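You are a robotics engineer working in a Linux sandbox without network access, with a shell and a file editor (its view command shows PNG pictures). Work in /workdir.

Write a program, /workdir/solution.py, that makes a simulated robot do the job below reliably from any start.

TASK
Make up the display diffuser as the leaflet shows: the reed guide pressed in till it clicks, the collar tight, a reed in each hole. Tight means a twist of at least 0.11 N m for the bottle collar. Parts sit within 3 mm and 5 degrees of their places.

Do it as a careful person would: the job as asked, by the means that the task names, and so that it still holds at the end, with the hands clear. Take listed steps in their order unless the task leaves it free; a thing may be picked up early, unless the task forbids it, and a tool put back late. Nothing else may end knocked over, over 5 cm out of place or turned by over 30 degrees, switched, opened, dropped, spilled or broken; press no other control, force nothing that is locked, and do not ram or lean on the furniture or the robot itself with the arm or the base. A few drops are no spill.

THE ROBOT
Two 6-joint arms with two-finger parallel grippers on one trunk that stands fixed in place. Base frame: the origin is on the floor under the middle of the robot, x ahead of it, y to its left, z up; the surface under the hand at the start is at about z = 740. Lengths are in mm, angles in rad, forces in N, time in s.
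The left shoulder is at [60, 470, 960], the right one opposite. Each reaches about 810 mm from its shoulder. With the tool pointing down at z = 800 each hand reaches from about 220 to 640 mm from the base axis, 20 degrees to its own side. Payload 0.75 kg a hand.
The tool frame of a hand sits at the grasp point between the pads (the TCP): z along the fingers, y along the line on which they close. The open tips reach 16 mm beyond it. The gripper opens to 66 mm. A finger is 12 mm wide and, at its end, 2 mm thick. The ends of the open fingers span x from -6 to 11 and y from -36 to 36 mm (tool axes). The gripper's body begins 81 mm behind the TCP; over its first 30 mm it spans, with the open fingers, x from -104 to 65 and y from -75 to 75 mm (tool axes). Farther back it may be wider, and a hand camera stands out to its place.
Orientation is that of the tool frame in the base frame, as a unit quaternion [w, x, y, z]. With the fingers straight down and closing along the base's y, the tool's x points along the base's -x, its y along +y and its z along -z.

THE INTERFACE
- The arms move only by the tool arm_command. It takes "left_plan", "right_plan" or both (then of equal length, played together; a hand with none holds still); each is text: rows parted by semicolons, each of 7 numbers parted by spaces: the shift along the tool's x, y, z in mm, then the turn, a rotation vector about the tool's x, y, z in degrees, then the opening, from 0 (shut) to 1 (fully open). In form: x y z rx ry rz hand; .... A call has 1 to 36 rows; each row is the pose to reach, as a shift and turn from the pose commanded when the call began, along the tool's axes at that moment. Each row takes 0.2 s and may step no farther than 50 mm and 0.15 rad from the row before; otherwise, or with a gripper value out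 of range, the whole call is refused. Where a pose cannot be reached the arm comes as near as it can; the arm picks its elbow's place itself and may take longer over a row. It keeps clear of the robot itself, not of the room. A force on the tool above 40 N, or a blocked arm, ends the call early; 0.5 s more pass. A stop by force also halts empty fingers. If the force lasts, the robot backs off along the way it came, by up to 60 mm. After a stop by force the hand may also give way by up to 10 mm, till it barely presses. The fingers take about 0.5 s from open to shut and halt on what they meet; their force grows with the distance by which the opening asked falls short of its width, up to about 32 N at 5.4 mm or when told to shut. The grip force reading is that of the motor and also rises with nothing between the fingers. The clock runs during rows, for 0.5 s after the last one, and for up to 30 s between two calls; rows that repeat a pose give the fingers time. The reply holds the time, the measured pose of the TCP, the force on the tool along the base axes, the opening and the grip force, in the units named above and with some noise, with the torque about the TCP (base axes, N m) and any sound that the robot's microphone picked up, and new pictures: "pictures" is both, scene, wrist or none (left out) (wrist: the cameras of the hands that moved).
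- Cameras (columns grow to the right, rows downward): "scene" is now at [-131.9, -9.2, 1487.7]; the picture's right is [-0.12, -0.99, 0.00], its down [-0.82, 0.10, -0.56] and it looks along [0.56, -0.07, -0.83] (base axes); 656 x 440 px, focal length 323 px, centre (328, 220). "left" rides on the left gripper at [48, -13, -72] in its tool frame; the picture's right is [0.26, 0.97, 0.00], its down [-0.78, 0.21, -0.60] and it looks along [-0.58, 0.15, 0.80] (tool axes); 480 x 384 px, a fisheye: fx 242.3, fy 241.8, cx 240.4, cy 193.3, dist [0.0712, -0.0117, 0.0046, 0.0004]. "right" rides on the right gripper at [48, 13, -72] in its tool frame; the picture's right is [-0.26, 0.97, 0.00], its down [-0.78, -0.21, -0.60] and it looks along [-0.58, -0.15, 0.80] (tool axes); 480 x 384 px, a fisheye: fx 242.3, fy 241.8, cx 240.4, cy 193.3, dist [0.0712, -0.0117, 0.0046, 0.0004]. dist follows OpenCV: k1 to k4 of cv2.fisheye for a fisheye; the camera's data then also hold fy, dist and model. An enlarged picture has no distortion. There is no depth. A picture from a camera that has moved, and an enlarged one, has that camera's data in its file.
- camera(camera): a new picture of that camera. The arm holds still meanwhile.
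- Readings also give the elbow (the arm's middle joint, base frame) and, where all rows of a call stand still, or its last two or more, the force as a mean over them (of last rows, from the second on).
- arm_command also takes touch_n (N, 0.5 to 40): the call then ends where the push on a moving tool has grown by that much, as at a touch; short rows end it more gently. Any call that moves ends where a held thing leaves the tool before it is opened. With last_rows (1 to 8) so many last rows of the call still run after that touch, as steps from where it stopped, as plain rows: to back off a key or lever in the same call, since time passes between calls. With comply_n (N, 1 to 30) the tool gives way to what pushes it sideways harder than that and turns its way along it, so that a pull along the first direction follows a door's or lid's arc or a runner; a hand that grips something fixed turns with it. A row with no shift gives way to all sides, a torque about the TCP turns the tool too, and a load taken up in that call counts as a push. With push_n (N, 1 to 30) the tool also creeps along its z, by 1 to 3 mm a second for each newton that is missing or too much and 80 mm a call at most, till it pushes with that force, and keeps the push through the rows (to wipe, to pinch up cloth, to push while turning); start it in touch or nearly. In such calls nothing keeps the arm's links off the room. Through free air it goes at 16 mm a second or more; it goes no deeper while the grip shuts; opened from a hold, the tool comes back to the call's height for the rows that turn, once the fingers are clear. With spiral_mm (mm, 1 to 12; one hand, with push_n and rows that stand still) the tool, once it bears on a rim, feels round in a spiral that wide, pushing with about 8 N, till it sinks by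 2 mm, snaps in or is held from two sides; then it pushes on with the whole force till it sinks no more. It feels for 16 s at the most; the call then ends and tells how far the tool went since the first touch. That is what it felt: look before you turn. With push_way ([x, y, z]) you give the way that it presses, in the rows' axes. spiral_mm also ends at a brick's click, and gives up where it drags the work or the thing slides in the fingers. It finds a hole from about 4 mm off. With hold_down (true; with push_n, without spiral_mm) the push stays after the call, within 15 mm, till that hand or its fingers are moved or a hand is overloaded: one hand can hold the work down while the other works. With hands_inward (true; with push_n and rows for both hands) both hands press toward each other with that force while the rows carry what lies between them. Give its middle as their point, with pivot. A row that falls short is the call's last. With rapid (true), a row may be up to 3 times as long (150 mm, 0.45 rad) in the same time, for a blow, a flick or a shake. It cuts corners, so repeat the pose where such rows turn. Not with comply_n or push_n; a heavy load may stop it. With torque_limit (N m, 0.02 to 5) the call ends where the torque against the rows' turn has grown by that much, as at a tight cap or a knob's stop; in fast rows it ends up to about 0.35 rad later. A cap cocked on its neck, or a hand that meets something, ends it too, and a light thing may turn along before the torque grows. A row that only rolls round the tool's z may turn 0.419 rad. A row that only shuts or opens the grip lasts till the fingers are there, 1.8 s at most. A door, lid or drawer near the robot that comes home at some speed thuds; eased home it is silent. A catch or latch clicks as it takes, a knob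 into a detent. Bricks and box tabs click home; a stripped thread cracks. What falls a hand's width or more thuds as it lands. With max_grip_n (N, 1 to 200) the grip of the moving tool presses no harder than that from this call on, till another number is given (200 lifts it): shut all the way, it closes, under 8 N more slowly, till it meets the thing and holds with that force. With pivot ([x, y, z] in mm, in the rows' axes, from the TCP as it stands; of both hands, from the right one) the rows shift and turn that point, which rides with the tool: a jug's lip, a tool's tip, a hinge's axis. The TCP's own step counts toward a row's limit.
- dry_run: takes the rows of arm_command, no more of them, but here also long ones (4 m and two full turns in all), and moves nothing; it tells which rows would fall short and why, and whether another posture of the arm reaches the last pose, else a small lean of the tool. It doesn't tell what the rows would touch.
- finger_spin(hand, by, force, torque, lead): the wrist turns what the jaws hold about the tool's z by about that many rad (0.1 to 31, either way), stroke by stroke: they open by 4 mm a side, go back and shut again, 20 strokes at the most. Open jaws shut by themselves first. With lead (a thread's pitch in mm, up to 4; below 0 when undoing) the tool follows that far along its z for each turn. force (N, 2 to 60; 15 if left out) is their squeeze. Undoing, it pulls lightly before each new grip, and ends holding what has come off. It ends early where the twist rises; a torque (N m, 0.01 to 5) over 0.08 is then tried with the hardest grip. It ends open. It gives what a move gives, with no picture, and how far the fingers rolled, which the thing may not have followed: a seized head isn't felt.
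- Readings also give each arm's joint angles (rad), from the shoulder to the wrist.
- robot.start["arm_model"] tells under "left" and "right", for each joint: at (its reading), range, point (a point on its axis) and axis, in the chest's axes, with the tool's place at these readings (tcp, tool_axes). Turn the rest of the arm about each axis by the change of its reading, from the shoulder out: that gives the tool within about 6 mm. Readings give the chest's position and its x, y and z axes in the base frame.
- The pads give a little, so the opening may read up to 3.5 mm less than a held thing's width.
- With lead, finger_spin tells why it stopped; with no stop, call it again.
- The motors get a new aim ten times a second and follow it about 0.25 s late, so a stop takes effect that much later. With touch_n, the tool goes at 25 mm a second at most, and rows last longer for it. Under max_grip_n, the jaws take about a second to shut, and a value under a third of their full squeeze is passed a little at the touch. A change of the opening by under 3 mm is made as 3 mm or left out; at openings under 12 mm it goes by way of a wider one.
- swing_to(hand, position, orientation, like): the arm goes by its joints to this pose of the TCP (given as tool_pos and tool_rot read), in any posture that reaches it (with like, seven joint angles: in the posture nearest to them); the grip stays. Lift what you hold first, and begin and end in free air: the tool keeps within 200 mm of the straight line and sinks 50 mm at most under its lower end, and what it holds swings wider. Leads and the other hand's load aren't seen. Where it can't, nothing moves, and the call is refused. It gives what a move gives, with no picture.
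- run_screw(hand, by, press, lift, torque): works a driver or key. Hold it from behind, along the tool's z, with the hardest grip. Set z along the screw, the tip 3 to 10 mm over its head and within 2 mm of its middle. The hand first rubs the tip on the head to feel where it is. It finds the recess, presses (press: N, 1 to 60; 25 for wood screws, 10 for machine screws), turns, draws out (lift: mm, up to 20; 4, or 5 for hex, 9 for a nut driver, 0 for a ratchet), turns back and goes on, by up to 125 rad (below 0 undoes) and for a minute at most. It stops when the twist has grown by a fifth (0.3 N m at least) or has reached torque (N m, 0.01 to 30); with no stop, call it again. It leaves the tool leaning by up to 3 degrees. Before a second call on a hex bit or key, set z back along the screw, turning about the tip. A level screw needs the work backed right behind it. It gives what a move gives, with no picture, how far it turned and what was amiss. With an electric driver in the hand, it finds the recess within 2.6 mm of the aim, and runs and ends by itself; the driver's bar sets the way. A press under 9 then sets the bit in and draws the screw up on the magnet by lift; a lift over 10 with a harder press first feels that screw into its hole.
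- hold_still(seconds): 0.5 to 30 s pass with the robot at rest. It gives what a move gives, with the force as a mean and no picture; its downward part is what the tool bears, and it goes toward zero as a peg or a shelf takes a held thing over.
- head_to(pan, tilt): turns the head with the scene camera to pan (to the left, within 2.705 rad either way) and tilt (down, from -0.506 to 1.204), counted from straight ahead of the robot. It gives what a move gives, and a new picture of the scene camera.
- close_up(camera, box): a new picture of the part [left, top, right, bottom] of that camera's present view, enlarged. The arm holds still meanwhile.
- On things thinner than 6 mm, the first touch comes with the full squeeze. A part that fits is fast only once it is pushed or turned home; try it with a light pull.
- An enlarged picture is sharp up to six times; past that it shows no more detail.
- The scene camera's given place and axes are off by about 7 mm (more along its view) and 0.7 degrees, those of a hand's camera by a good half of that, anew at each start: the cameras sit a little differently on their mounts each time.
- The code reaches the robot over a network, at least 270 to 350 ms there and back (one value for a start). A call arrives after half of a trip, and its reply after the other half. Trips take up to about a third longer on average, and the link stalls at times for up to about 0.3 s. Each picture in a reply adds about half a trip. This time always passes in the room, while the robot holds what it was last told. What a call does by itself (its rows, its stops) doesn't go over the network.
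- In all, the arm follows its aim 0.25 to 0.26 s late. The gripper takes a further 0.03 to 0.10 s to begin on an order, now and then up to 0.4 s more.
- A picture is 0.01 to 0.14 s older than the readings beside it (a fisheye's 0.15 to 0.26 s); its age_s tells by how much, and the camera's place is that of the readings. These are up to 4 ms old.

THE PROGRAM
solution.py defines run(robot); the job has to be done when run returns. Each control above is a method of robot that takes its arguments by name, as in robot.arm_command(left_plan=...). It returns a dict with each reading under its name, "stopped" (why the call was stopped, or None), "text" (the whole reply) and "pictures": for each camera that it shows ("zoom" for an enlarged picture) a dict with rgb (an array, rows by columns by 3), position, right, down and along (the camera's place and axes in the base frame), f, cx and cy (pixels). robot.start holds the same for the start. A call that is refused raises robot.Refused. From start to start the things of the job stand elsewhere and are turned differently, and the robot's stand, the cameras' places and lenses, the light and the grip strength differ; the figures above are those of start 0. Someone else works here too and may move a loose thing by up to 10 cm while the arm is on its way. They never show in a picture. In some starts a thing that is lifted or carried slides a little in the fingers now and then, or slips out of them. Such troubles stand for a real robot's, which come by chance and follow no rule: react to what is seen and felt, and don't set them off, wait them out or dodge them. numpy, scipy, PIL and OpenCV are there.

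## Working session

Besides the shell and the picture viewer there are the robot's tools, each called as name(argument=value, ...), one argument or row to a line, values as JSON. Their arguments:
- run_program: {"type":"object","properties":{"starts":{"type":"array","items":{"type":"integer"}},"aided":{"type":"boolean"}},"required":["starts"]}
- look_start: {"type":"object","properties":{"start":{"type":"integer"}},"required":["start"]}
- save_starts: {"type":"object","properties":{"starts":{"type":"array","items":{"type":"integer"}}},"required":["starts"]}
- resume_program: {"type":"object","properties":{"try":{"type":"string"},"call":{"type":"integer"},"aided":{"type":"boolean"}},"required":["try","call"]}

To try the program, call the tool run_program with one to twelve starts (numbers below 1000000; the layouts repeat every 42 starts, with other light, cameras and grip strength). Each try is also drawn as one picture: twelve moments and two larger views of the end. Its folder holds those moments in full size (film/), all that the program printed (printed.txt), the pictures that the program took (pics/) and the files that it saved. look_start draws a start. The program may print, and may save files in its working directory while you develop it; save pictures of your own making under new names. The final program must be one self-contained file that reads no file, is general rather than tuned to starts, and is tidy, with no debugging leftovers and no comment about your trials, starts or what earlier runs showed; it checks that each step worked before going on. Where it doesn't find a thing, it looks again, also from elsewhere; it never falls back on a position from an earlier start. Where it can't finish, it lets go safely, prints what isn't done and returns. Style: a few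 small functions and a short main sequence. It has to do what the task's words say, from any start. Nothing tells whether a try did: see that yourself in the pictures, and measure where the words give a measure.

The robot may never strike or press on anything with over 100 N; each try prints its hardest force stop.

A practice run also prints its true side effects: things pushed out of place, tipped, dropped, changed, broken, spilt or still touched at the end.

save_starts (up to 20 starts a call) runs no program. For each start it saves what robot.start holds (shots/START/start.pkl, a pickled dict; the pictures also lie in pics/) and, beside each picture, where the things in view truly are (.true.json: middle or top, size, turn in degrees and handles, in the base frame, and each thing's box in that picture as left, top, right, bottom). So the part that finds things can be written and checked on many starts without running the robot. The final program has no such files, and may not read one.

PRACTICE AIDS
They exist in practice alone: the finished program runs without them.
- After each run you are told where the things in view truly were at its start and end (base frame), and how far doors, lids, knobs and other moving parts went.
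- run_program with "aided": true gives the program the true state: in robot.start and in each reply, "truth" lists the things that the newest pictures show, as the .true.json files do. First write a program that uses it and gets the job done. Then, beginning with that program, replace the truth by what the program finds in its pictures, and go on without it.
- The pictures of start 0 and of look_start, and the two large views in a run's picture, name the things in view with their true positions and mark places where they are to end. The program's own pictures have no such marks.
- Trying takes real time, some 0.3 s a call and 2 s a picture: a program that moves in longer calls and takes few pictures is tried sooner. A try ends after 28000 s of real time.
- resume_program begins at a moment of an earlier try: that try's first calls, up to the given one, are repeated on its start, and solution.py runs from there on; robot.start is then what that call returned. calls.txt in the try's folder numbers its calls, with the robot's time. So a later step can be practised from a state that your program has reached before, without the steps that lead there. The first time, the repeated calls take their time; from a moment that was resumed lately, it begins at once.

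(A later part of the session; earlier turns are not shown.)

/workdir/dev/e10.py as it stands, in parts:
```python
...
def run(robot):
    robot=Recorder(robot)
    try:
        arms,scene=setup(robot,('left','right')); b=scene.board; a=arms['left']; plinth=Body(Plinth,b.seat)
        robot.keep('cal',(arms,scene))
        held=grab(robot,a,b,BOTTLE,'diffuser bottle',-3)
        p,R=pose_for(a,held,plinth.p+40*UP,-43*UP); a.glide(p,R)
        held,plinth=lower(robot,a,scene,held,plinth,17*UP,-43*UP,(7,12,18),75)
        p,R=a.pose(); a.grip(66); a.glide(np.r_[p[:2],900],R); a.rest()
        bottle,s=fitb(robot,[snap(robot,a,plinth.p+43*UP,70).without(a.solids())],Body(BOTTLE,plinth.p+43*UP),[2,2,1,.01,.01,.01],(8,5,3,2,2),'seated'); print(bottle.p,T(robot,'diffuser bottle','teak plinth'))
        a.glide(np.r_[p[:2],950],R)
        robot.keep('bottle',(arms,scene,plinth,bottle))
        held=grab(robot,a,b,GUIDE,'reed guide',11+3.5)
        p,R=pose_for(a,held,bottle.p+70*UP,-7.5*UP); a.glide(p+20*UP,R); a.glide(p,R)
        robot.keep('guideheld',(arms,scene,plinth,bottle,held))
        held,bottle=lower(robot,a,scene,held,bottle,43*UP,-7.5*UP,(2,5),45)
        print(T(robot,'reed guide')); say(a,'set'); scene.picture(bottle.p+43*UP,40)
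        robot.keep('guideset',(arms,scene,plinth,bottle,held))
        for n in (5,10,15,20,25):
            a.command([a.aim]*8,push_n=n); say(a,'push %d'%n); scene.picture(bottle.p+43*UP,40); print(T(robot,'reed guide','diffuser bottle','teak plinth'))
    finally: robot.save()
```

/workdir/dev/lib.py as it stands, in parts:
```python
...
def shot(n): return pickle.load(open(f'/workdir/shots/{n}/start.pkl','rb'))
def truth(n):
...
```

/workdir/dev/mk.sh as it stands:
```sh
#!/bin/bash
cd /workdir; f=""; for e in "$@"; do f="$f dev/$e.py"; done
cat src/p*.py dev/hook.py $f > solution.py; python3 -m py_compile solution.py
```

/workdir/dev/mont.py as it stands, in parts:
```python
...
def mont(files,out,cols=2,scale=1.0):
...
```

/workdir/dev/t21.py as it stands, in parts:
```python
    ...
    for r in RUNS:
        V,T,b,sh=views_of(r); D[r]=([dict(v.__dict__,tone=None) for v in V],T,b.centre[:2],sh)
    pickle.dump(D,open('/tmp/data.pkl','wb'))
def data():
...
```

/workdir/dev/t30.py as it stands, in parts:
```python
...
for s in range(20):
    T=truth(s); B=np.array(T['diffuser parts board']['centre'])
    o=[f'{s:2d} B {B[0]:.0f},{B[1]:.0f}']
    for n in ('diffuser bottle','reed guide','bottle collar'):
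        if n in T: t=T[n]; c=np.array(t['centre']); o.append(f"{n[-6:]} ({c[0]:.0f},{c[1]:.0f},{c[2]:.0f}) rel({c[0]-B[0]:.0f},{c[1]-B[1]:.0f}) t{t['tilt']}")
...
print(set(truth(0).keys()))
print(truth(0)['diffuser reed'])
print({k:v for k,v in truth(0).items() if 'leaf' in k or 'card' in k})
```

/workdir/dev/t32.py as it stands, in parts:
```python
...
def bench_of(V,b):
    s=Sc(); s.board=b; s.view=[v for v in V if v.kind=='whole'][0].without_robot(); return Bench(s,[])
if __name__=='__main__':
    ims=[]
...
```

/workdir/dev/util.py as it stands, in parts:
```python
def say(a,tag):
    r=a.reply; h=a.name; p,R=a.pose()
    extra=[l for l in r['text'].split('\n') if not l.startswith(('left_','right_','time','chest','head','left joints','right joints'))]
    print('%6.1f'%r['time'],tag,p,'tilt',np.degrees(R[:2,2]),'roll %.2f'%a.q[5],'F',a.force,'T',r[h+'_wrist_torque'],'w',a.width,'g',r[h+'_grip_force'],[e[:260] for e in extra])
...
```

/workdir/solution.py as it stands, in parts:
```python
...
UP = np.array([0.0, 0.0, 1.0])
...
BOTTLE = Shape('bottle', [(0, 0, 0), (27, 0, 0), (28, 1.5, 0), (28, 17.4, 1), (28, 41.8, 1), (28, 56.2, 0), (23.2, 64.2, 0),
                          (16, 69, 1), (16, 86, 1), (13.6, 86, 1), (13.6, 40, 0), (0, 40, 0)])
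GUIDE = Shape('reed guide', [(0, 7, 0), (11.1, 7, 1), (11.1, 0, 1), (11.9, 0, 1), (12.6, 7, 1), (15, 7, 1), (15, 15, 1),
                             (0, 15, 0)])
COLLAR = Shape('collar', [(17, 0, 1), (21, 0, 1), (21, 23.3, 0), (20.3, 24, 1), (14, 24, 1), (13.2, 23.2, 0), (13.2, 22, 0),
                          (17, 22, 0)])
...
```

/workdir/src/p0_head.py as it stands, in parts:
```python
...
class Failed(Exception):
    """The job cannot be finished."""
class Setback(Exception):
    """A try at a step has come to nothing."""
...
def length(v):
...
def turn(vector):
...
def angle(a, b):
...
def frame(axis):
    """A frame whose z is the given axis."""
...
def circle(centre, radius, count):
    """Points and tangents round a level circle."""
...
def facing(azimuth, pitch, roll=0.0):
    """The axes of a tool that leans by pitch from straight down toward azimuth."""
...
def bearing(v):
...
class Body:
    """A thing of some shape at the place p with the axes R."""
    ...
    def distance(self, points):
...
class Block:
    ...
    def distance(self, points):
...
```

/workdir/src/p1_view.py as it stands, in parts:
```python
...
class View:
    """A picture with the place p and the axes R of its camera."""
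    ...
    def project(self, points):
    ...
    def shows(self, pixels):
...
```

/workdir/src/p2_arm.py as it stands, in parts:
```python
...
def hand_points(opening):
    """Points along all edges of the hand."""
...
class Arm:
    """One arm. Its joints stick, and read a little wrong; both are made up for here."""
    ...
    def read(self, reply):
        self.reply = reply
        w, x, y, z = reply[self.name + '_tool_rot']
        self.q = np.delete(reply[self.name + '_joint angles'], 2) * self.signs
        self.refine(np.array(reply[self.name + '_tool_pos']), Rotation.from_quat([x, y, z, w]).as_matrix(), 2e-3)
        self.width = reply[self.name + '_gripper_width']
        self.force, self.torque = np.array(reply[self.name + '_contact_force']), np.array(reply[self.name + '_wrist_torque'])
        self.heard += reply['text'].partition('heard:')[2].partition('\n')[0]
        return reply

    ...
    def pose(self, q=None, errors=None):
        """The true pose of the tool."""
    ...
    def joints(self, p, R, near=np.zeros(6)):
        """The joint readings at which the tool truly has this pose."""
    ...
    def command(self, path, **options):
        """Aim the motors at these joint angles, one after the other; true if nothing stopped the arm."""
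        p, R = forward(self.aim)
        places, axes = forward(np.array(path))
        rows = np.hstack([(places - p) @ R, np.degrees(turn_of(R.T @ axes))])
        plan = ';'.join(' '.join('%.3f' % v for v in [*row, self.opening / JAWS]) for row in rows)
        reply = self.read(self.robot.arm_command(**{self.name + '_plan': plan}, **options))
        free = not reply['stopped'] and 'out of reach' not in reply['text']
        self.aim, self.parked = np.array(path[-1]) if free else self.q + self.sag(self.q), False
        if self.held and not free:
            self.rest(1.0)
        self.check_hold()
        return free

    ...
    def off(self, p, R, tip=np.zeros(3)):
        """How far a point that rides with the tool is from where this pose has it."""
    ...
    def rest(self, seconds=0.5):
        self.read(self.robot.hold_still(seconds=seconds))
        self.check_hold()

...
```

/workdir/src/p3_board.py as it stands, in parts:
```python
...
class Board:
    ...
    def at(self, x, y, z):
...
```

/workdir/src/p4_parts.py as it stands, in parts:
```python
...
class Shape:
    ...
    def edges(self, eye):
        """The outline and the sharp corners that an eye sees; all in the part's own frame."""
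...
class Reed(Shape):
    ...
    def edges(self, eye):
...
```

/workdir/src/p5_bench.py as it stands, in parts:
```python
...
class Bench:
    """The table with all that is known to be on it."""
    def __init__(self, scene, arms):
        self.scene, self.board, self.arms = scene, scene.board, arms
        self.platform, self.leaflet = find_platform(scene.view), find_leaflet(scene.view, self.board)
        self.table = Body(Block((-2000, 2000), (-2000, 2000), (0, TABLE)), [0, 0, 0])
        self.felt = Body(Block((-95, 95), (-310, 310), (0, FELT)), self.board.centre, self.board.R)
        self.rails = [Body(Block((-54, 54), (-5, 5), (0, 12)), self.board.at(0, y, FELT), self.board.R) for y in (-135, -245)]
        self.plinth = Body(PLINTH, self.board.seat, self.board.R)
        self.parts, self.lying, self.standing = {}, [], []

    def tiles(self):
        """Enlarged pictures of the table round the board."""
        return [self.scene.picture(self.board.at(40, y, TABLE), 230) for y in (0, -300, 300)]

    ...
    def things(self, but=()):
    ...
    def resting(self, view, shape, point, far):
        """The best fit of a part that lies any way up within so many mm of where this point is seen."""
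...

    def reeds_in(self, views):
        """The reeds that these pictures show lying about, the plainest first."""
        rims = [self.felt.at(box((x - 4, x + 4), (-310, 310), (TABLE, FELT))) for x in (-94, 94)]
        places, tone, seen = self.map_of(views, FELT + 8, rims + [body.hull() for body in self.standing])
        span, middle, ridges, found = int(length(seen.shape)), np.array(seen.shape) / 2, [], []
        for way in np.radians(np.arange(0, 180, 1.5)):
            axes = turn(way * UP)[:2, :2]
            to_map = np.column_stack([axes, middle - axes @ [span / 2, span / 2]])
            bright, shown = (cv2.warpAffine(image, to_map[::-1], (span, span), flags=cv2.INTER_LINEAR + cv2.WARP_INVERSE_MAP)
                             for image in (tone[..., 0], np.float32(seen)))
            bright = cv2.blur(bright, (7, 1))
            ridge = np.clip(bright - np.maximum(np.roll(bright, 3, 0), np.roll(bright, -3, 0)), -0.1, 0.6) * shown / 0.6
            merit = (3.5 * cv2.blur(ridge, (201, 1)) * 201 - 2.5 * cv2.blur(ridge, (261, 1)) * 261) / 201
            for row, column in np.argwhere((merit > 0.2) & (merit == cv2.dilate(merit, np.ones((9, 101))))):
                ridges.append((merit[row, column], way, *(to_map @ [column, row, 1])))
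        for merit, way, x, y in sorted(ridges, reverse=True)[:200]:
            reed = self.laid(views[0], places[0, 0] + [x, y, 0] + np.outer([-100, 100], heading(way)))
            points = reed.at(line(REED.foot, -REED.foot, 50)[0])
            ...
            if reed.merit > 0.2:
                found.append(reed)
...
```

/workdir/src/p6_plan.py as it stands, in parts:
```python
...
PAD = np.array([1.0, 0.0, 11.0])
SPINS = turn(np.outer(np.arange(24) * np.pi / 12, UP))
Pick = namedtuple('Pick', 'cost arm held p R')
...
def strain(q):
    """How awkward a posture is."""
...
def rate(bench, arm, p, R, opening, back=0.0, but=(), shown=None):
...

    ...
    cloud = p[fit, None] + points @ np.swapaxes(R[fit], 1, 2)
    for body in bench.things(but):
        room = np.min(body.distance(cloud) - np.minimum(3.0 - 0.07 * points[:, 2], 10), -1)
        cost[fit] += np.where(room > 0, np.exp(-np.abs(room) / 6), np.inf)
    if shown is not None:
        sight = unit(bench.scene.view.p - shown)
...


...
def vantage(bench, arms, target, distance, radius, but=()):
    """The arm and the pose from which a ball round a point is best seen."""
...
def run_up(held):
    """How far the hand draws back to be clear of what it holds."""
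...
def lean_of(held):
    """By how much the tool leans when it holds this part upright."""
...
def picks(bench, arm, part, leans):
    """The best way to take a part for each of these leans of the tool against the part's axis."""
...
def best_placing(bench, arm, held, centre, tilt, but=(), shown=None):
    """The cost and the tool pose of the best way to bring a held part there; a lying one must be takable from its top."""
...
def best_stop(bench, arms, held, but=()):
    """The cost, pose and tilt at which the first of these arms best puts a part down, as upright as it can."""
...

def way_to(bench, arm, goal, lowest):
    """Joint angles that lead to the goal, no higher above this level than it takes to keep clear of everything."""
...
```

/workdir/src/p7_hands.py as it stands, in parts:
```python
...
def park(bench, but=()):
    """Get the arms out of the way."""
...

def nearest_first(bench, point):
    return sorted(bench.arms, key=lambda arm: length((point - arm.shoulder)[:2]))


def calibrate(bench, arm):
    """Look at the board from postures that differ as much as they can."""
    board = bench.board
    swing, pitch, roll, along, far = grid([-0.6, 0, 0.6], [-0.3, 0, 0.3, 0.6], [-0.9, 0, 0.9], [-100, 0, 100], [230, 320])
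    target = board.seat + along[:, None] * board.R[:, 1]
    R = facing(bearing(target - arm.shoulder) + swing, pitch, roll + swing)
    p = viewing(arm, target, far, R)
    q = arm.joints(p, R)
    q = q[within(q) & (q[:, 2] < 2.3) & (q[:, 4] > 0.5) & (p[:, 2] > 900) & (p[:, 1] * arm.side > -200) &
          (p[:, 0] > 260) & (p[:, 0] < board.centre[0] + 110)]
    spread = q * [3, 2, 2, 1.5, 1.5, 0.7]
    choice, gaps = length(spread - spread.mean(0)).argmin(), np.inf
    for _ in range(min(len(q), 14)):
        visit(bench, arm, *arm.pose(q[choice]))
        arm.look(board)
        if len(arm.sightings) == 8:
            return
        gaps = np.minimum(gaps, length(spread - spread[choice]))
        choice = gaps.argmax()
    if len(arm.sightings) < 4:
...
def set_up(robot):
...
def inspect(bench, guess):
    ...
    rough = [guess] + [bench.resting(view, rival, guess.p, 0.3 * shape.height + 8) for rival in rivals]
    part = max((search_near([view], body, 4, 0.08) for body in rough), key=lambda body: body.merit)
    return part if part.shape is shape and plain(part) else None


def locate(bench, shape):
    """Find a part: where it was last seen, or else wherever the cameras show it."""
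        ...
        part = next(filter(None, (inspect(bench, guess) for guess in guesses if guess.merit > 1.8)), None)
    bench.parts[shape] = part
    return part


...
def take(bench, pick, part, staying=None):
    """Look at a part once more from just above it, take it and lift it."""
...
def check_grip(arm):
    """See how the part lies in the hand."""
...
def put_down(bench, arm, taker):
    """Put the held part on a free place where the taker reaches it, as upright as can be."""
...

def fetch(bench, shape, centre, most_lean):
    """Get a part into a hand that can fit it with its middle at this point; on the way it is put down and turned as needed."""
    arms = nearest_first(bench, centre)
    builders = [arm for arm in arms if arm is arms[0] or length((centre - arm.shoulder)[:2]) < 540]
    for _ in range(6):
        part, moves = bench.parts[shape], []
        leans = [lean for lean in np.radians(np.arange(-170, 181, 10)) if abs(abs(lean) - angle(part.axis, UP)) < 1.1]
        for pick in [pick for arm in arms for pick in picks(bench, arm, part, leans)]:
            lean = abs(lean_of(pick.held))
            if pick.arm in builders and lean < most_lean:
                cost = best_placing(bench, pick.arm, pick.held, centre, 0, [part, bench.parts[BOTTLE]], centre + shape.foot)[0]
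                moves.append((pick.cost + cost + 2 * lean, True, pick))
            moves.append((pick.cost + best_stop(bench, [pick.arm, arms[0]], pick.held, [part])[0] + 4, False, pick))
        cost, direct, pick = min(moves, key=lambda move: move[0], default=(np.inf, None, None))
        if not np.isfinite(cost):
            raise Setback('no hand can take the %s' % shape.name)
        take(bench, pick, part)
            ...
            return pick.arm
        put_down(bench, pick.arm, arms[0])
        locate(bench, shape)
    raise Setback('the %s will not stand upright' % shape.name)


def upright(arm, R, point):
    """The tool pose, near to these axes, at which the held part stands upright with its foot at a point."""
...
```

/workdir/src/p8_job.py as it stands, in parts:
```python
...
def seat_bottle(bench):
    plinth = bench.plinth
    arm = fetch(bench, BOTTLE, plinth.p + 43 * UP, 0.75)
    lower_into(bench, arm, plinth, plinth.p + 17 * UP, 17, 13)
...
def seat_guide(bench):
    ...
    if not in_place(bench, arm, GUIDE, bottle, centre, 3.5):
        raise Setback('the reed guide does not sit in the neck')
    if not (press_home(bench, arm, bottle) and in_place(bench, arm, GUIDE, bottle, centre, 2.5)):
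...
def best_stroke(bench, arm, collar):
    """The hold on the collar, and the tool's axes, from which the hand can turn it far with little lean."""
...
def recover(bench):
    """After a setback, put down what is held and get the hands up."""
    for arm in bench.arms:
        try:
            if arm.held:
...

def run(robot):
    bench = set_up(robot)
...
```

```bash
cd /workdir; python3 - <<'E'
s=open('src/p8_job.py').read()
i=s.index('def run(robot):')
s=s[:i]+'''def survey(bench):
    for shape in (BOTTLE, GUIDE, COLLAR):
        locate(bench, shape)


def persevere(bench, step, tries=6):
    """Do a step, and after a setback do it again."""
    for _ in range(tries):
        try:
            return step(bench)
        except Setback as setback:
            print('Setback:', setback)
            recover(bench)
    raise Failed('too many setbacks')


def build(bench, steps):
    """Work through the steps, and strike each off when it is done."""
    try:
        while steps:
            persevere(bench, steps[0][0])
            del steps[0]
    finally:
        recover(bench)
        park(bench)


def run(robot):
    steps = [(survey, 'finding the parts'), (seat_bottle, 'the bottle'), (seat_guide, 'the reed guide'),
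             (screw_collar, 'the collar'), (add_reeds, 'the reeds')]
    try:
        build(set_up(robot), steps)
    except (Failed, Setback, robot.Refused) as reason:
        print('Stopped: %s. Not done: %s.' % (reason, ', '.join(name for _, name in steps) or 'parking the arms'))
'''
s=s.replace("""    plinth = bench.plinth
    arm = fetch(bench, BOTTLE""","""    plinth = bench.plinth
    arm = fetch(bench, BOTTLE""")
open('src/p8_job.py','w').write(s)
s=open('src/p7_hands.py').read()
s=s.replace("""        part, moves = bench.parts[shape], []
""","""        part, moves = bench.parts[shape] if bench.sure else locate(bench, shape), []
""")
s=s.replace("""        put_down(bench, pick.arm, arms[0])
        locate(bench, shape)
""","""        put_down(bench, pick.arm, arms[0])
        bench.sure = False
""")
s=s.replace("""    bench.parts[shape] = part
    return part
""","""    bench.parts[shape], bench.sure = part, True
    return part
""")
open('src/p7_hands.py','w').write(s)
s=open('src/p8_job.py').read()
s=s.replace('''    """After a setback, put down what is held and get the hands up."""
''','''    """After a setback, put down what is held and get the hands up."""
    bench.sure = False
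''')
open('src/p8_job.py','w').write(s)
s=open('src/p5_bench.py').read()
s=s.replace("self.parts, self.lying, self.standing = {}, [], []","self.parts, self.lying, self.standing, self.sure = {}, [], [], False")
open('src/p5_bench.py','w').write(s)
E
cat > dev/hook.py <<'E'

import pickle, time, io, os, sys, traceback, functools, builtins
np.set_printoptions(precision=2, suppress=True, linewidth=200)
NAMES={'bottle':'diffuser bottle','reed guide':'reed guide','collar':'bottle collar','plinth':'teak plinth'}
class Recorder:
    def __init__(s, robot):
        s.r=robot; s.start=robot.start; s.Refused=robot.Refused; s.log=[]; s.truth={}; s.t=0; s.n=0; s.reeds=[]; s.note(robot.start); s.depth=0; s.bench=None; s.f=open('trace.txt','w'); s.k=0
    def note(s,r):
        s.t=r.get('time',s.t)
        if r.get('truth'): s.reeds=[o for o in r['truth'] if o['name']=='diffuser reed']
        for o in r.get('truth') or []: s.truth[o['name']]=dict(o,t=s.t)
    def say(s,*a): s.f.write('%4d %6.1f %s%s\n'%(s.n,s.t,' '*s.depth,' '.join(map(str,a)))); s.f.flush()
    def __getattr__(s,name):
        def f(**kw):
            try: r=getattr(s.r,name)(**kw)
            except s.Refused as e: s.n+=1; s.say('REFUSED',name,str(e)[:200]); raise
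            s.n+=1; s.log.append((name,kw,dict(r,n=s.n,pictures={k:{a:b for a,b in v.items() if a!='rgb'} for k,v in (r.get('pictures') or {}).items()}))); s.note(r)
            extra=[l for l in r['text'].split('\n') if l and not l.startswith(('left_','right_','time','chest','head pan','left joints','right joints'))]
            if r['stopped'] or (extra and name in('arm_command','hold_still')): s.say('!!',name,r['stopped'] or '',' | '.join(extra)[:200])
            return r
        return f
    def mark(s,tag,**kw): s.log.append(('mark',{'tag':tag},dict(kw,n=s.n)))
    def save(s): pickle.dump(s.log,open('log.pkl','wb'))
    def keep(s,name,obj):
        G=globals()
        class P(pickle.Pickler):
            def persistent_id(_,o):
                if o is s: return 'robot'
                if isinstance(o,(type,Shape,Plinth,Leaflet,Mouth)) :
                    for k,v in G.items():
                        if v is o and (not isinstance(o,type) or o.__module__==G['__name__']): return k
            def reducer_override(_,o):
                if not isinstance(o,(type,Shape,Recorder,tuple)) and type(o).__module__==G['__name__'] and hasattr(o,'__dict__') and not callable(o): return (object.__new__,(type(o),),o.__dict__)
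                return NotImplemented
        with open('state_%d.pkl'%s.n,'wb') as f: P(f).dump((s.n,s.truth,name,obj))
        s.say('KEPT',name)
    def load(s,path):
        G=globals()
        class U(pickle.Unpickler):
            def persistent_load(_,k): return s if k=='robot' else G[k]
        s.n,s.truth,name,obj=U(open(path,'rb')).load(); return name,obj
REC=None
def shift_():
    t=REC.truth.get('diffuser parts board')
    return np.r_[REC.bench.board.centre[:2]-t['centre'][:2],0] if t and REC.bench else np.zeros(3)
def brief(o):
    if isinstance(o,Body):
        n=getattr(o.shape,'name','block'); x='%s@%s tilt %.1f'%(n,(o.p-shift_()).round(1),np.degrees(angle(o.axis,UP)))
        return x+(' m%.1f s%.2f n%d'%(o.merit,getattr(o,'support',0),getattr(o,'count',0)) if hasattr(o,'merit') else '')
    if isinstance(o,Arm): return o.name
    if isinstance(o,Pick): return 'pick(%s cost %.1f lean %.0f grip %.1f)'%(o.arm.name,o.cost,np.degrees(lean_of(o.held)),(PAD-o.held.p)@o.held.axis)
    if isinstance(o,Shape): return o.name
    if isinstance(o,np.ndarray): return str(o.round(1)) if o.shape==(3,) else 'z'+str(o[:,2]) if o.shape==(3,3) else str(o) if o.size<7 else ''
    if isinstance(o,(float,np.floating)): return '%.2f'%o
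    if isinstance(o,(int,bool,np.bool_,str)): return str(o)
    if isinstance(o,(list,tuple)): return '['+', '.join(filter(None,map(brief,o[:12])))+']'
    return ''
def true_of(name):
    t=REC.truth.get(NAMES.get(name))
    return 'TRUE %s tilt %s yaw %s'%(t['centre'],t['tilt'],t['yaw']) if t and t['t']>REC.t-8 else ''
def traced(fn,name,enter=True):
    @functools.wraps(fn)
    def w(*a,**k):
        head='%s(%s)'%(name,', '.join(filter(None,map(brief,a))))
        if enter: REC.say(head)
        REC.depth+=1
        try: r=fn(*a,**k)
        except Exception as e: REC.depth-=1; REC.say('xx',name,type(e).__name__,e); raise
        REC.depth-=1
        if not enter: REC.say(head,'->',brief(r))
        elif r is not None: REC.say('=',name,brief(r))
        return r
    return w
def overlay(views,body,tag):
    ims=[]
    for v in views:
        im=v.rgb.copy(); im[v.hidden>0,2]=120
        for u in v.project(body.at(body.shape.edges((v.p-body.p)@body.R)[0])):
            if np.abs(u).max()<3000: cv2.circle(im,tuple(np.int32(u*16)),16,(0,255,0),-1,cv2.LINE_AA,4)
        ims.append(cv2.resize(im,None,fx=384/len(im),fy=384/len(im),interpolation=cv2.INTER_AREA))
    im=np.hstack(ims); cv2.putText(im,'%d %s m%.1f s%.2f'%(REC.n,tag,body.merit,body.support),(5,30),0,.6,(255,255,0),2); REC.k+=1
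    cv2.imwrite('f%04d_%03d.jpg'%(REC.n,REC.k),im[...,::-1])
def instrument():
    G=globals()
    for n in 'travel calibrate inspect locate anchored clasp take check_grip let_go put_down fetch lower_into in_place press_home twist best_stroke tighten find_holes find_reeds take_reed sight_reed stand_reed standing_reed recover watch'.split()+EXTRA:
        if n in G: G[n]=traced(G[n],n)
    for n in ('feel','grip'): setattr(Arm,n,traced(getattr(Arm,n),n,False))
    Bench.guesses=traced(Bench.guesses,'guesses',False); Bench.reeds_in=traced(Bench.reeds_in,'reeds_in',False)
    poise=Arm.poise
    def poise_(arm,p,R,tip=np.zeros(3),*a,**k):
        n=REC.n; r=poise(arm,p,R,tip,*a,**k); REC.say('poise',arm.name,'tries',REC.n-n,'miss',arm.off(p,R,tip),'F',arm.force,'q',arm.q); return r
    Arm.poise=poise_
    feel=Arm.feel
    def feel_(arm,*a,**k):
        p=arm.pose()[0]; r=feel(arm,*a,**k); REC.say(' went',arm.pose()[0]-p,'F',arm.force,'w',arm.width); return r
    Arm.feel=feel_
    bear=Arm.bear
    def bear_(arm,*a,**k):
        r=bear(arm,*a,**k); REC.say('bear',arm.pose()[0]-shift_(),'F',arm.force,arm.heard); return r
    Arm.bear=bear_
    search0=G['search']
    def search_(views,bodies,*a):
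        t=time.process_time(); r=search0(views,bodies,*a); who=sys._getframe(1).f_code.co_name
        if who=='search_near': who=sys._getframe(2).f_code.co_name
        if who=='<genexpr>': who=sys._getframe(3).f_code.co_name
        if who!='resting':
            REC.say('fit',who,len(views),brief(r),'d',(r.p-bodies[0].p).round(1),true_of(r.shape.name),'%.1fs'%(time.process_time()-t)); overlay(views,r,who)
            REC.mark('fit',who=who,name=r.shape.name,p=r.p,R=r.R,p0=bodies[0].p,R0=bodies[0].R,views=[(v.call,v.p,v.R,np.packbits(v.hidden>0)) for v in views],truth=dict(REC.truth),reeds=REC.reeds,shift=shift_())
        return r
    G['search']=search_
    vinit=View.__init__
    def vinit_(v,pic): vinit(v,pic); v.call=REC.n
    View.__init__=vinit_
    binit=Bench.__init__
    def binit_(b,*a): binit(b,*a); REC.bench=b; REC.say('board',b.board.centre,'shift',shift_())
    Bench.__init__=binit_
    pers=G['persevere']
    def pers_(bench,step,*a,**k):
        name=getattr(step,'__name__','step'); REC.keep(name,bench); REC.say('STEP',name); t=REC.t
        r=pers(bench,step,*a,**k); REC.times.append('%s %.0f'%(name.split('_')[-1],REC.t-t)); REC.save()
        if name==STOP_AFTER: raise KeyboardInterrupt
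        return r
    G['persevere']=pers_
    def print_(*a): builtins.print('t%.0f'%REC.t,*a); REC.say('PRINT',*a)
    G['print']=print_
RESUME,STOP_AFTER,EXTRA=None,None,[]
run0=run
def run(robot):
    global REC
    REC=Recorder(robot); REC.times=[]; instrument(); G=globals()
    if RESUME:
        import glob
        for path in glob.glob(RESUME):
            name,bench=REC.load(path)
            if all(np.allclose(a.reply[a.name+'_joint angles'],robot.start[a.name+'_joint angles'],atol=0.004) for a in bench.arms): break
        REC.bench=bench; G['set_up']=lambda robot:bench; build0=G['build']
        def build_(bench,steps):
            del steps[:[s[0].__name__ for s in steps].index(name)]; return build0(bench,steps)
        G['build']=build_
    try: run0(REC)
    except KeyboardInterrupt: pass
    except Exception: builtins.print(''.join(traceback.format_exc().splitlines(True)[-7:])); REC.say(traceback.format_exc())
    finally: REC.save(); builtins.print('t=%.0f calls %d'%(REC.t,REC.n),'; '.join(REC.times))
E
dev/mk.sh && cat > dev/t40.py <<'E'
from t32 import *
class Rb: pass
def arms_of(n):
    r=Rb(); r.start=shot(n); return [Arm(r,'left'),Arm(r,'right')]
def setup():
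  for r,V,T,b,sh in data():
    B=bench_of(V,b); B.arms=arms_of(0); tiles=[v for v in V if v.kind=='tile']
    for S in (BOTTLE,COLLAR,GUIDE):
        c=np.array(T[NAMES[S.name]]['centre'])+sh; t=T[NAMES[S.name]]['tilt']
        if t<3: R=np.eye(3)
        elif t>177: R=turn([np.pi,0,0])
        else:
            v=[v for v in V if v.kind!='whole' and v.shows(v.project(c[None]))[0]]; v=min(v,key=lambda v:length(v.p-c)/v.f[0]); R=B.resting(v,S,c,10).R
        B.parts[S]=Body(S,c,R)
    B.lying=[Body(REED,b.at(x,-190,762),frame(np.array([0,1.,0]))) for x in range(-44,45,22)]
    yield r,B,T
if __name__=='__main__':
  for r,B,T in setup():
    print(r,'plinth',B.plinth.p)
    for S,centre,ml in ((BOTTLE,43,.75),(GUIDE,86.5,.45),(COLLAR,90,.45)):
        centre=B.plinth.p+centre*UP; part=B.parts[S]; t=time.time()
        try: a,p,R=vantage(B,nearest_first(B,part.p),part.p,170+S.height/2,20,[part]); o='vant %s %.0f'%(a.name,length(p+R@a.mount[0]-part.p))
        except Setback as e: o=str(e)
        arms=nearest_first(B,centre); builders=[arm for arm in arms if arm is arms[0] or length((centre - arm.shoulder)[:2]) < 540]; moves=[]
        leans = [lean for lean in np.radians(np.arange(-170, 181, 10)) if abs(abs(lean) - angle(part.axis, UP)) < 1.1]
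        for pick in [pick for arm in arms for pick in picks(B, arm, part, leans)]:
            lean = abs(lean_of(pick.held))
            if pick.arm in builders and lean < ml:
                cost = best_placing(B, pick.arm, pick.held, centre, 0, [part, B.parts[BOTTLE]], centre + S.foot)[0]
                moves.append((pick.cost + cost + 2 * lean, True, pick))
            moves.append((pick.cost + best_stop(B, [pick.arm, arms[0]], pick.held, [part])[0] + 4, False, pick))
        c,d,pk=min(moves,key=lambda m:m[0],default=(np.inf,None,None))
        print('  ',S.name,part.p.round(),'tilt %.0f/%d'%(np.degrees(angle(part.axis,UP)),T[NAMES[S.name]]['tilt']),o,'cost %.1f'%c,d,pk and (pk.arm.name,round(np.degrees(lean_of(pk.held))),'tool lean %.0f'%np.degrees(angle(pk.R[:,2],-UP))),'%.1fs'%(time.time()-t))
        B.parts[S]=Body(S,centre)
    print('   stroke',[(a.name,round(s[0],1),round(np.degrees(lean_of(s[1])))) for a in builders for s in [best_stroke(B,a,B.parts[COLLAR])]])
E
time python3 dev/t40.py
```

```text
025_start8 plinth [344. -18. 756.]
   bottle [425. 170. 792.] tilt 0/0 vant left 213 cost 4.1 False ('left', 0, 'tool lean 0') 0.5s
   reed guide [472. -33. 748.] tilt 180/180 vant right 177 cost 15.4 False ('right', 140, 'tool lean 40') 0.5s
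   collar [193. 182. 752.] tilt 0/0 vant left 182 cost 6.7 False ('left', -20, 'tool lean 20') 0.4s
   stroke [('right', np.float64(4.8), 0)]
025_start5 plinth [ 384. -122.  756.]
   bottle [ 538. -258.  768.] tilt 90/90 vant right 213 cost 10.6 False ('right', 90, 'tool lean 0') 0.5s
   reed guide [461.  20. 756.] tilt 0/0 vant left 177 cost 2.9 True ('right', 20, 'tool lean 20') 0.5s
   collar [476.  90. 759.] tilt 23/23 vant left 182 cost 5.6 False ('left', 20, 'tool lean 3') 0.6s
   stroke [('right', np.float64(4.8), 0)]
025_start10 plinth [340. -66. 756.]
   bottle [337. 119. 792.] tilt 0/0 vant left 213 cost 2.1 True ('right', 20, 'tool lean 20') 0.7s
   reed guide [ 218. -158.  754.] tilt 71/71 vant right 177 cost 12.3 False ('right', -90, 'tool lean 19') 0.4s
   collar [218.  20. 757.] tilt 15/15 vant left 182 cost 2.6 True ('right', 20, 'tool lean 5') 0.6s
   stroke [('right', np.float64(4.8), 0)]
025_start14 plinth [480.  74. 756.]
   bottle [547. 221. 792.] tilt 0/0 vant left 213 cost 1.1 True ('left', 0, 'tool lean 0') 0.5s
   reed guide [585. -27. 754.] tilt 90/90 vant right 177 cost inf None None 0.1s
   collar [323. 304. 752.] tilt 0/0 vant left 182 cost 1.8 True ('left', 0, 'tool lean 0') 0.4s
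   stroke [('left', np.float64(4.8), 0)]
025_start9 plinth [ 384. -126.  756.]
   bottle [ 493. -133.  788.] tilt 14/13 vant right 213 cost 1.4 True ('right', -10, 'tool lean 4') 0.5s
   reed guide [514.  40. 747.] tilt 180/180 vant left 177 cost 16.3 False ('right', 140, 'tool lean 40') 0.4s
   collar [359.  93. 761.] tilt 0/0 vant left 182 cost 2.4 True ('right', 20, 'tool lean 20') 0.6s
   stroke [('right', np.float64(4.8), 0)]
025_start7 plinth [336. -94. 756.]
   bottle [441. -81. 788.] tilt 16/15 vant right 213 cost 1.5 True ('right', -10, 'tool lean 6') 0.6s
   reed guide [ 239. -195.  756.] tilt 0/0 vant right 177 cost 2.1 True ('right', 0, 'tool lean 0') 0.4s
   collar [196. 113. 752.] tilt 0/0 vant left 182 cost 6.2 False ('left', -30, 'tool lean 30') 0.4s
   stroke [('right', np.float64(4.8), 0)]
026_start0 plinth [396.  70. 756.]
   bottle [426. 200. 792.] tilt 0/0 vant left 213 cost 0.9 True ('left', 0, 'tool lean 0') 0.5s
   reed guide [361. 200. 756.] tilt 0/0 vant left 177 cost 1.9 True ('left', 0, 'tool lean 0') 0.4s
   collar [417. 271. 761.] tilt 0/0 vant left 182 cost 1.4 True ('left', 0, 'tool lean 0') 0.5s
   stroke [('left', np.float64(4.8), 0)]
026_start1 plinth [432. 110. 756.]
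   bottle [502. 242. 792.] tilt 0/0 vant left 213 cost 0.7 True ('left', 0, 'tool lean 0') 0.5s
   reed guide [314. 293. 748.] tilt 5/5 vant left 177 cost 1.9 True ('left', 0, 'tool lean 5') 0.4s
   collar [398. 320. 761.] tilt 0/0 vant left 182 cost 1.3 True ('left', 0, 'tool lean 0') 0.5s
   stroke [('left', np.float64(4.8), 0)]
026_start2 plinth [472.  -2. 756.]
   bottle [535. 169. 792.] tilt 0/0 vant left 213 cost 4.2 False ('left', 0, 'tool lean 0') 0.3s
   reed guide [395. 160. 756.] tilt 0/0 vant left 177 cost 5.5 False ('left', 0, 'tool lean 0') 0.3s
   collar [411. 222. 761.] tilt 0/0 vant left 182 cost 4.9 False ('left', 0, 'tool lean 0') 0.4s
   stroke [('right', np.float64(1.6), 17)]
026_start3 plinth [344.  82. 756.]
   bottle [410. 224. 792.] tilt 0/0 vant left 213 cost 0.9 True ('left', 0, 'tool lean 0') 0.5s
   reed guide [334. 201. 756.] tilt 0/0 vant left 177 cost 2.0 True ('left', 0, 'tool lean 0') 0.5s
   collar [227. 276. 758.] tilt 24/18 vant left 182 cost 4.6 True ('left', 20, 'tool lean 7') 0.5s
   stroke [('left', np.float64(4.8), 0)]
026_start4 plinth [484.   6. 756.]
   bottle [553. 170. 792.] tilt 0/0 vant left 213 cost 2.4 True ('left', 20, 'tool lean 20') 0.4s
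   reed guide [366. 164. 748.] tilt 5/5 vant left 177 cost 4.4 True ('left', -20, 'tool lean 15') 0.4s
   collar [433. 210. 761.] tilt 0/0 vant left 182 cost 3.6 True ('left', -20, 'tool lean 20') 0.4s
   stroke [('left', np.float64(1.4), 17)]
026_start6 plinth [344.  22. 756.]
   bottle [449. 166. 788.] tilt 15/15 vant left 213 cost 1.4 True ('left', 0, 'tool lean 15') 0.6s
   reed guide [350. 125. 756.] tilt 0/0 vant left 177 cost 2.0 True ('left', 0, 'tool lean 0') 0.5s
   collar [274. 218. 761.] tilt 0/0 vant left 182 cost 1.5 True ('left', 0, 'tool lean 0') 0.5s
   stroke [('left', np.float64(4.8), 0)]
026_start11 plinth [320. -30. 756.]
   bottle [400. 110. 792.] tilt 0/0 vant left 213 cost 2.7 True ('right', 30, 'tool lean 30') 0.6s
   reed guide [290.  86. 756.] tilt 0/0 vant left 177 cost 2.6 True ('right', -10, 'tool lean 10') 0.5s
   collar [310. 195. 761.] tilt 0/0 vant left 182 cost 5.0 False ('left', 0, 'tool lean 0') 0.5s
   stroke [('right', np.float64(4.8), 0)]
026_start12 plinth [448. -90. 756.]
   bottle [ 556. -104.  788.] tilt 14/14 vant right 213 cost 2.6 True ('right', 20, 'tool lean 10') 0.3s
   reed guide [486.  66. 756.] tilt 0/0 vant left 177 cost 5.9 False ('left', 0, 'tool lean 0') 0.4s
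   collar [302. -90. 752.] tilt 0/0 vant right 182 cost 1.5 True ('right', 0, 'tool lean 0') 0.7s
   stroke [('right', np.float64(4.8), 0)]
026_start13 plinth [436. -74. 756.]
   bottle [476. 106. 792.] tilt 0/0 vant left 213 cost 3.7 True ('right', 40, 'tool lean 40') 0.5s
   reed guide [536.  -4. 747.] tilt 0/0 vant left 177 cost inf None None 0.1s
   collar [393. 147. 761.] tilt 0/0 vant left 182 cost 4.9 False ('left', 0, 'tool lean 0') 0.5s
   stroke [('right', np.float64(4.8), 0)]
026_start15 plinth [344. 130. 756.]
   bottle [449.   2. 788.] tilt 16/15 vant left 213 cost 2.3 True ('left', 20, 'tool lean 10') 0.7s
   reed guide [244.  35. 756.] tilt 0/0 vant left 177 cost 1.9 True ('left', 0, 'tool lean 0') 0.6s
   collar [203. 197. 752.] tilt 0/0 vant left 182 cost 3.0 True ('left', 20, 'tool lean 20') 0.3s
   stroke [('left', np.float64(4.8), 0)]
026_start16 plinth [380.  74. 756.]
   bottle [485. 248. 788.] tilt 16/16 vant left 213 cost 1.1 True ('left', 0, 'tool lean 16') 0.5s
   reed guide [408. 256. 756.] tilt 0/0 vant left 177 cost 1.8 True ('left', 0, 'tool lean 0') 0.4s
   collar [325. 268. 761.] tilt 0/0 vant left 182 cost 1.4 True ('left', 0, 'tool lean 0') 0.5s
   stroke [('left', np.float64(4.8), 0)]
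026_start18 plinth [340. -70. 756.]
   bottle [413.  87. 792.] tilt 0/0 vant left 213 cost 2.4 True ('right', 20, 'tool lean 20') 0.6s
   reed guide [321.  91. 756.] tilt 0/0 vant left 177 cost 2.6 True ('right', -10, 'tool lean 10') 0.6s
   collar [431. 168. 760.] tilt 24/24 vant left 182 cost 5.5 False ('left', 0, 'tool lean 24') 0.5s
   stroke [('right', np.float64(4.8), 0)]
real	0m50.514s
user	0m50.476s
sys	0m1.238s
```

```bash
cd /workdir; cat > dev/t41.py <<'E'
from t40 import *
for r,B,T in setup():
    if r[9:] not in('13','14'): continue
    part=B.parts[GUIDE]; print(r,part.p,part.axis,'leaflet',B.leaflet.p,B.leaflet.R[:,0],'board',B.board.centre)
    for arm in B.arms:
      axes = facing(bearing(part.axis), np.pi - angle(part.axis, UP)) @ SPINS
      for lean in np.radians([0,20,30,40,50,60,90,-90]):
        own = facing(0, lean).T; held, R = Body(part.shape, PAD - 3.5 * own[:, 2], own), axes @ own.T; p = part.p - R @ held.p
        ok=np.isfinite(np.maximum(*(strain(arm.joints(p - k * R[..., 2], R)) for k in (0, run_up(held)))))&(angle(R[...,2],-UP)<1.1)
        pts=hand_points(45); cloud=p[ok,None]+pts@np.swapaxes(R[ok],1,2)
        if ok.any():
            rooms=np.array([np.min(b.distance(cloud)- np.minimum(3.0 - 0.07 * pts[:, 2], 10),-1) for b in B.things([part])]); k=rooms.min(0).argmax()
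            print(arm.name,round(np.degrees(lean)),ok.sum(),rooms[:,k].round())
E
python3 dev/t41.py; python3 - <<'E'
import sys; sys.path.insert(0,'/workdir/dev')
from lib import *
mont(['/workdir/runs/025_start14/pics/003_scene.png','/workdir/runs/026_start13/pics/003_scene.png'],'/tmp/m.png',2,1)
E
```

```text
025_start14 [585. -27. 754.] [0.98 0.18 0.  ] leaflet [704.06 -26.98 740.  ] [ 0.88  0.06 -0.46] board [470.  54.   0.]
026_start13 [536.  -4. 747.] [0. 0. 1.] leaflet [ 663.61 -101.59  739.99] [ 0.89  0.05 -0.46] board [426. -94.   0.]
left 30 5 [  0.  -2. 201.  93.  -3. 156. 266. -10.  66. 116. 116. 116. 116. 116.]
left 40 5 [ -0.  -3. 164.  98.  -5. 147. 257. -23.  59. 108. 107. 107. 107. 107.]
left 50 5 [ -0.  -5. 139.  98. -14. 150. 260. -24.  49. 110. 110. 110. 110. 110.]
left 60 5 [-11. -20. 120.  98. -15. 153. 263. -23.  41. 113. 113. 113. 113. 113.]
right 30 5 [  0.  -1. 195. 100.  10. 115. 225.   8.  77. 105.  90.  78.  75.  75.]
right 40 6 [ -0.  -0. 167. 103.  -7. 133. 243.  -4.  58.  93.  93.  93.  93.  93.]
right 50 7 [ -0.  -9. 276.  56.  -1.  60. 110.  80. 164.  75.  67.  67.  52.  47.]
right 60 5 [-11. -20. 250.  72. -15.  40.  87.  75. 161.  75.  55.  38.  32.  32.]
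```

View /tmp/m.png

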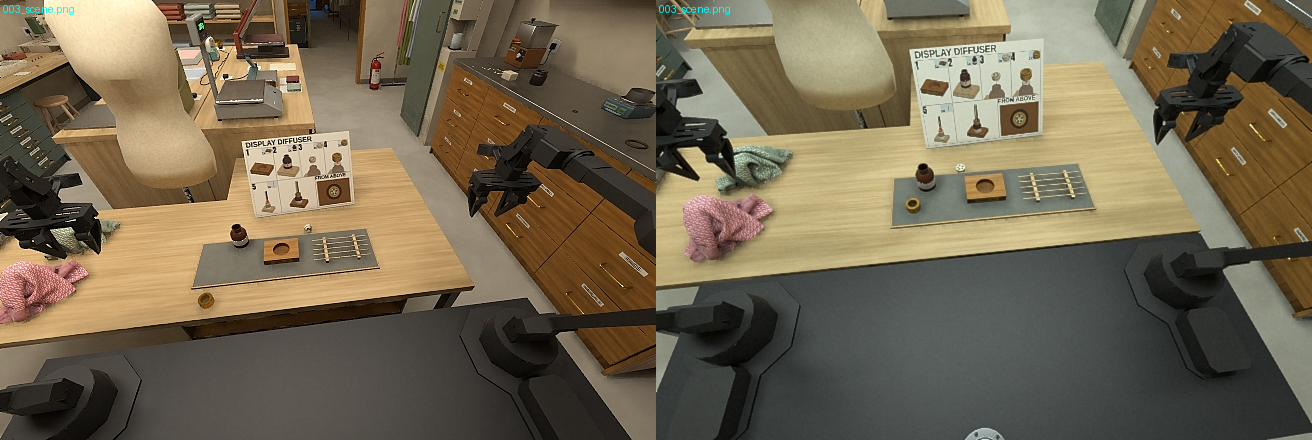

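```bash
cd /workdir; sed -i 's/np.radians(\[0,20,30,40,50,60,90,-90\])/np.radians(np.arange(-170,180,10))/' dev/t41.py; python3 dev/t41.py | grep -v "^left -\?[0-9]* 0"
```

```text
025_start14 [585. -27. 754.] [0.98 0.18 0.  ] leaflet [704.06 -26.98 740.  ] [ 0.88  0.06 -0.46] board [470.  54.   0.]
left -130 1 [-14. -23. 198.  93. -22.   9. 112.  98. 179.  -6.  -7.   7.  24.  23.]
left -120 1 [-10. -15. 225.  92. -21.  27. 129.  76. 180.   8.   6.  17.  30.  32.]
left -110 2 [-10. -12. 247.  92. -18.  35. 136.  45. 178.  26.  22.  26.  35.  36.]
left 110 2 [-11. -12. 261.  88. -17.  35. 135.  44. 178.  53.  41.  31.  25.  27.]
left 120 1 [-11. -17. 229.  95. -20.  31. 126.  72. 180.  40.  29.  18.  12.  21.]
left 130 1 [-17. -26. 202.  94. -21.  21. 116.  73. 178.  27.  14.   6.   1.  16.]
right -150 2 [-37. -46. 174.  99.  -5. -14.  54. 149. 280.  -7.  -2.  -7.   5.  -0.]
right -140 2 [-11. -20. 192.  98.  -3. -13.  55. 145. 282.  -9.  -5.  -2.  17.  11.]
right -130 4 [  6.   4. 217.  97.  -1.  -7.  58. 142. 286.  -3. -10.   7.  25.  20.]
right -120 3 [ -0.   5. 247.  93.  14.  10.  46. 164. 314.  20.   9.  12.  28.  27.]
right -110 2 [ -5.   3. 263.  91.  25.  20.  29. 189. 345.  37.  24.  18.  27.  33.]
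right 110 2 [ -7.   1. 308.  81.  25.  20.  27. 189. 342.  80.  60.  40.  25.  19.]
right 120 3 [ -2.   4. 261.  95.  13.  14.  43. 164. 312.  66.  47.  29.  16.  18.]
right 130 4 [  3.   3. 221.  98.  -1.   8.  57. 143. 284.  43.  27.  11.   5.  16.]
right 140 3 [  3.   2. 196.  98.  -3.  -3.  55. 146. 281.  27.   8.  -2.  -6.   7.]
right 150 2 [ -8. -17. 177.  99. -10.  -8.  54. 150. 279.  24.   5.  -8.  -7.  -0.]
026_start13 [536.  -4. 747.] [0. 0. 1.] leaflet [ 663.61 -101.59  739.99] [ 0.89  0.05 -0.46] board [426. -94.   0.]
left -60 4 [-40. -49. 118.  98. -15. 153. 263. -24.  41. 113. 113. 113. 113. 113.]
left -50 4 [-14. -23. 136.  97. -14. 149. 259. -24.  46. 109. 109. 109. 109. 109.]
left -40 4 [  3.  -1. 170.  92.  -8. 161. 271. -20.  13. 121. 121. 121. 121. 121.]
left -30 4 [  2.   1. 197.  92.  -2. 154. 264.  -6.  17. 115. 114. 114. 114. 114.]
left 30 5 [  0.  -2. 201.  93.  -3. 156. 266. -10.  66. 116. 116. 116. 116. 116.]
left 40 5 [ -0.  -3. 164.  98.  -5. 147. 257. -23.  59. 108. 107. 107. 107. 107.]
left 50 5 [ -0.  -5. 139.  98. -14. 150. 260. -24.  49. 110. 110. 110. 110. 110.]
left 60 5 [-11. -20. 120.  98. -15. 153. 263. -23.  41. 113. 113. 113. 113. 113.]
right -60 4 [-40. -49. 118. 101. -21. 108. 218.  17.  75.  68.  68.  68.  68.  68.]
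right -50 6 [-14. -22. 276.  57.  -2.  39. 106.  77. 162.  77.  70.  67.  50.  28.]
right -40 5 [  3.   1. 163. 102. -11. 133. 243.  -4.  61.  93.  93.  93.  93.  93.]
right -30 4 [  2.   1. 197.  93.   3. 105. 209.  17.  94.  65.  65.  65.  65.  65.]
right 30 5 [  0.  -1. 195. 100.  10. 115. 225.   8.  77. 105.  90.  78.  75.  75.]
right 40 6 [ -0.  -0. 167. 103.  -7. 133. 243.  -4.  58.  93.  93.  93.  93.  93.]
right 50 7 [ -0.  -9. 276.  56.  -1.  60. 110.  80. 164.  75.  67.  67.  52.  47.]
right 60 5 [-11. -20. 250.  72. -15.  40.  87.  75. 161.  75.  55.  38.  32.  32.]
```

```bash
cd /workdir; python3 - <<'E'
s=open('src/p6_plan.py').read()
s=s.replace("SPINS = turn(np.outer(np.arange(24) * np.pi / 12, UP))","SPINS = turn(np.outer(np.arange(48) * np.pi / 24, UP))")
s=s.replace("""    for body in bench.things(but):
        room = np.min(body.distance(cloud) - np.minimum(3.0 - 0.07 * points[:, 2], 10), -1)
        cost[fit] += np.where(room > 0, np.exp(-np.abs(room) / 6), np.inf)
""","""    margin = np.minimum(3.0 - 0.07 * points[:, 2], 10)
    for body in bench.things(but):
        room = np.min(body.distance(cloud) - margin, -1)
        cost[fit] += np.where(room > -1.5, np.exp(-np.abs(room) / 6) + 3 * np.maximum(-room, 0), np.inf)
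""")
open('src/p6_plan.py','w').write(s)
s=open('src/p7_hands.py').read()
a=s.index("def fetch("); b=s.index("def upright(")
s=s[:a]+'''def fetch(bench, shape, centre, most_lean):
    """Get a part into a hand that can fit it with its middle at this point; on the way it is put down and turned as needed."""
    for _ in range(6):
        part = bench.parts[shape] if bench.sure else locate(bench, shape)
        pick, direct = next_move(bench, part, centre, most_lean)
        take(bench, pick, part)
        del bench.parts[shape]
        check_grip(pick.arm)
        if direct:
            return pick.arm
        put_down(bench, pick.arm, nearest_first(bench, centre)[0])
        bench.sure = False
    raise Setback('the %s will not stand upright' % shape.name)


'''+s[b:]
s=s.replace('''def nearest_first(bench, point):
    return sorted(bench.arms, key=lambda arm: length((point - arm.shoulder)[:2]))


''','')
open('src/p7_hands.py','w').write(s)
s=open('src/p6_plan.py').read()
s=s.replace('''def way_to(''','''def nearest_first(bench, point):
    return sorted(bench.arms, key=lambda arm: length((point - arm.shoulder)[:2]))


def next_move(bench, part, centre, most_lean):
    """The best way to take a part, and whether it can be fitted from that hold or has to be put down first."""
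    arms, moves = nearest_first(bench, centre), []
    builders = [arm for arm in arms if arm is arms[0] or length((centre - arm.shoulder)[:2]) < 540]
    leans = [lean for lean in np.radians(np.arange(-175, 181, 5)) if abs(abs(lean) - angle(part.axis, UP)) < 1.1]
    for pick in sorted(pick for arm in arms for pick in picks(bench, arm, part, leans)):
        lean, least = abs(lean_of(pick.held)), min([move[0] for move in moves], default=np.inf)
        if pick.arm in builders and lean < most_lean and pick.cost < least:
            cost = best_placing(bench, pick.arm, pick.held, centre, 0, [part, bench.parts.get(BOTTLE)], centre + part.shape.foot)[0]
            moves.append((pick.cost + cost + 2 * lean, pick, True))
        if pick.cost + 4 < least:
            moves.append((pick.cost + best_stop(bench, [pick.arm, arms[0]], pick.held, [part])[0] + 4, pick, False))
    cost, *move = min(moves, key=lambda move: move[0], default=[np.inf])
    if not np.isfinite(cost):
        raise Setback('no hand can take the %s' % part.shape.name)
    return move


def way_to(''').replace("for pick in sorted(pick for arm in arms for pick in picks(bench, arm, part, leans)):","for pick in sorted((pick for arm in arms for pick in picks(bench, arm, part, leans)), key=lambda pick: pick.cost):")
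open('src/p6_plan.py','w').write(s)
s=open('dev/t40.py').read()
a=s.index("        arms=nearest_first(B,centre)"); b=s.index("        B.parts[S]=Body(S,centre)")
s=s[:a]+'''        builders=nearest_first(B,centre)[:1]
        try: pk,d=next_move(B,part,centre,ml); o+=' cost %.1f %s %s %d tool %d'%(pk.cost,d,pk.arm.name,round(np.degrees(lean_of(pk.held))),np.degrees(angle(pk.R[:,2],-UP)))
        except Setback as e: o+=' '+str(e)
        print('  ',S.name,part.p.round(),'tilt %.0f'%(np.degrees(angle(part.axis,UP))),o,'%.1fs'%(time.time()-t))
'''+s[b:]
s=s.replace("    print(r,'plinth',B.plinth.p)","    if len(sys.argv)>1 and r[9:] not in sys.argv: continue\n    print(r,'plinth',B.plinth.p)")
open('dev/t40.py','w').write(s)
E
python3 dev/t40.py 13 14 8 2 0; dev/mk.sh
```

```text
025_start8 plinth [344. -18. 756.]
   bottle [425. 170. 792.] tilt 0 vant left 213 cost 0.0 False left 0 tool 0 0.4s
   reed guide [472. -33. 748.] tilt 180 vant right 177 cost 2.7 False right 140 tool 39 2.1s
   collar [193. 182. 752.] tilt 0 vant left 182 cost 1.6 False left -25 tool 25 0.9s
   stroke [('right', np.float64(4.8), 0)]
025_start14 plinth [480.  74. 756.]
   bottle [547. 221. 792.] tilt 0 vant left 213 cost 0.0 True left 0 tool 0 0.4s
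   reed guide [585. -27. 754.] tilt 90 vant right 177 cost 2.7 False right -120 tool 31 0.4s
   collar [323. 304. 752.] tilt 0 vant left 182 cost 0.4 True left 0 tool 0 0.5s
   stroke [('left', np.float64(4.8), 0)]
026_start0 plinth [396.  70. 756.]
   bottle [426. 200. 792.] tilt 0 vant left 213 cost 0.1 True left 0 tool 0 0.5s
   reed guide [361. 200. 756.] tilt 0 vant left 177 cost 0.8 True left 0 tool 0 0.6s
   collar [417. 271. 761.] tilt 0 vant left 182 cost 0.4 True left 0 tool 0 0.5s
   stroke [('left', np.float64(4.8), 0)]
026_start2 plinth [472.  -2. 756.]
   bottle [535. 169. 792.] tilt 0 vant left 213 cost 0.1 False left 0 tool 0 0.4s
   reed guide [395. 160. 756.] tilt 0 vant left 177 cost 0.8 False left 0 tool 0 0.9s
   collar [411. 222. 761.] tilt 0 vant left 182 cost 0.4 False left 0 tool 0 0.8s
   stroke [('right', np.float64(1.6), 17)]
026_start13 plinth [436. -74. 756.]
   bottle [476. 106. 792.] tilt 0 vant left 213 cost 0.9 True right 35 tool 34 0.4s
   reed guide [536.  -4. 747.] tilt 0 vant left 177 no hand can take the reed guide 0.3s
   collar [393. 147. 761.] tilt 0 vant left 182 cost 0.4 False left 0 tool 0 0.8s
   stroke [('right', np.float64(4.8), 0)]
```

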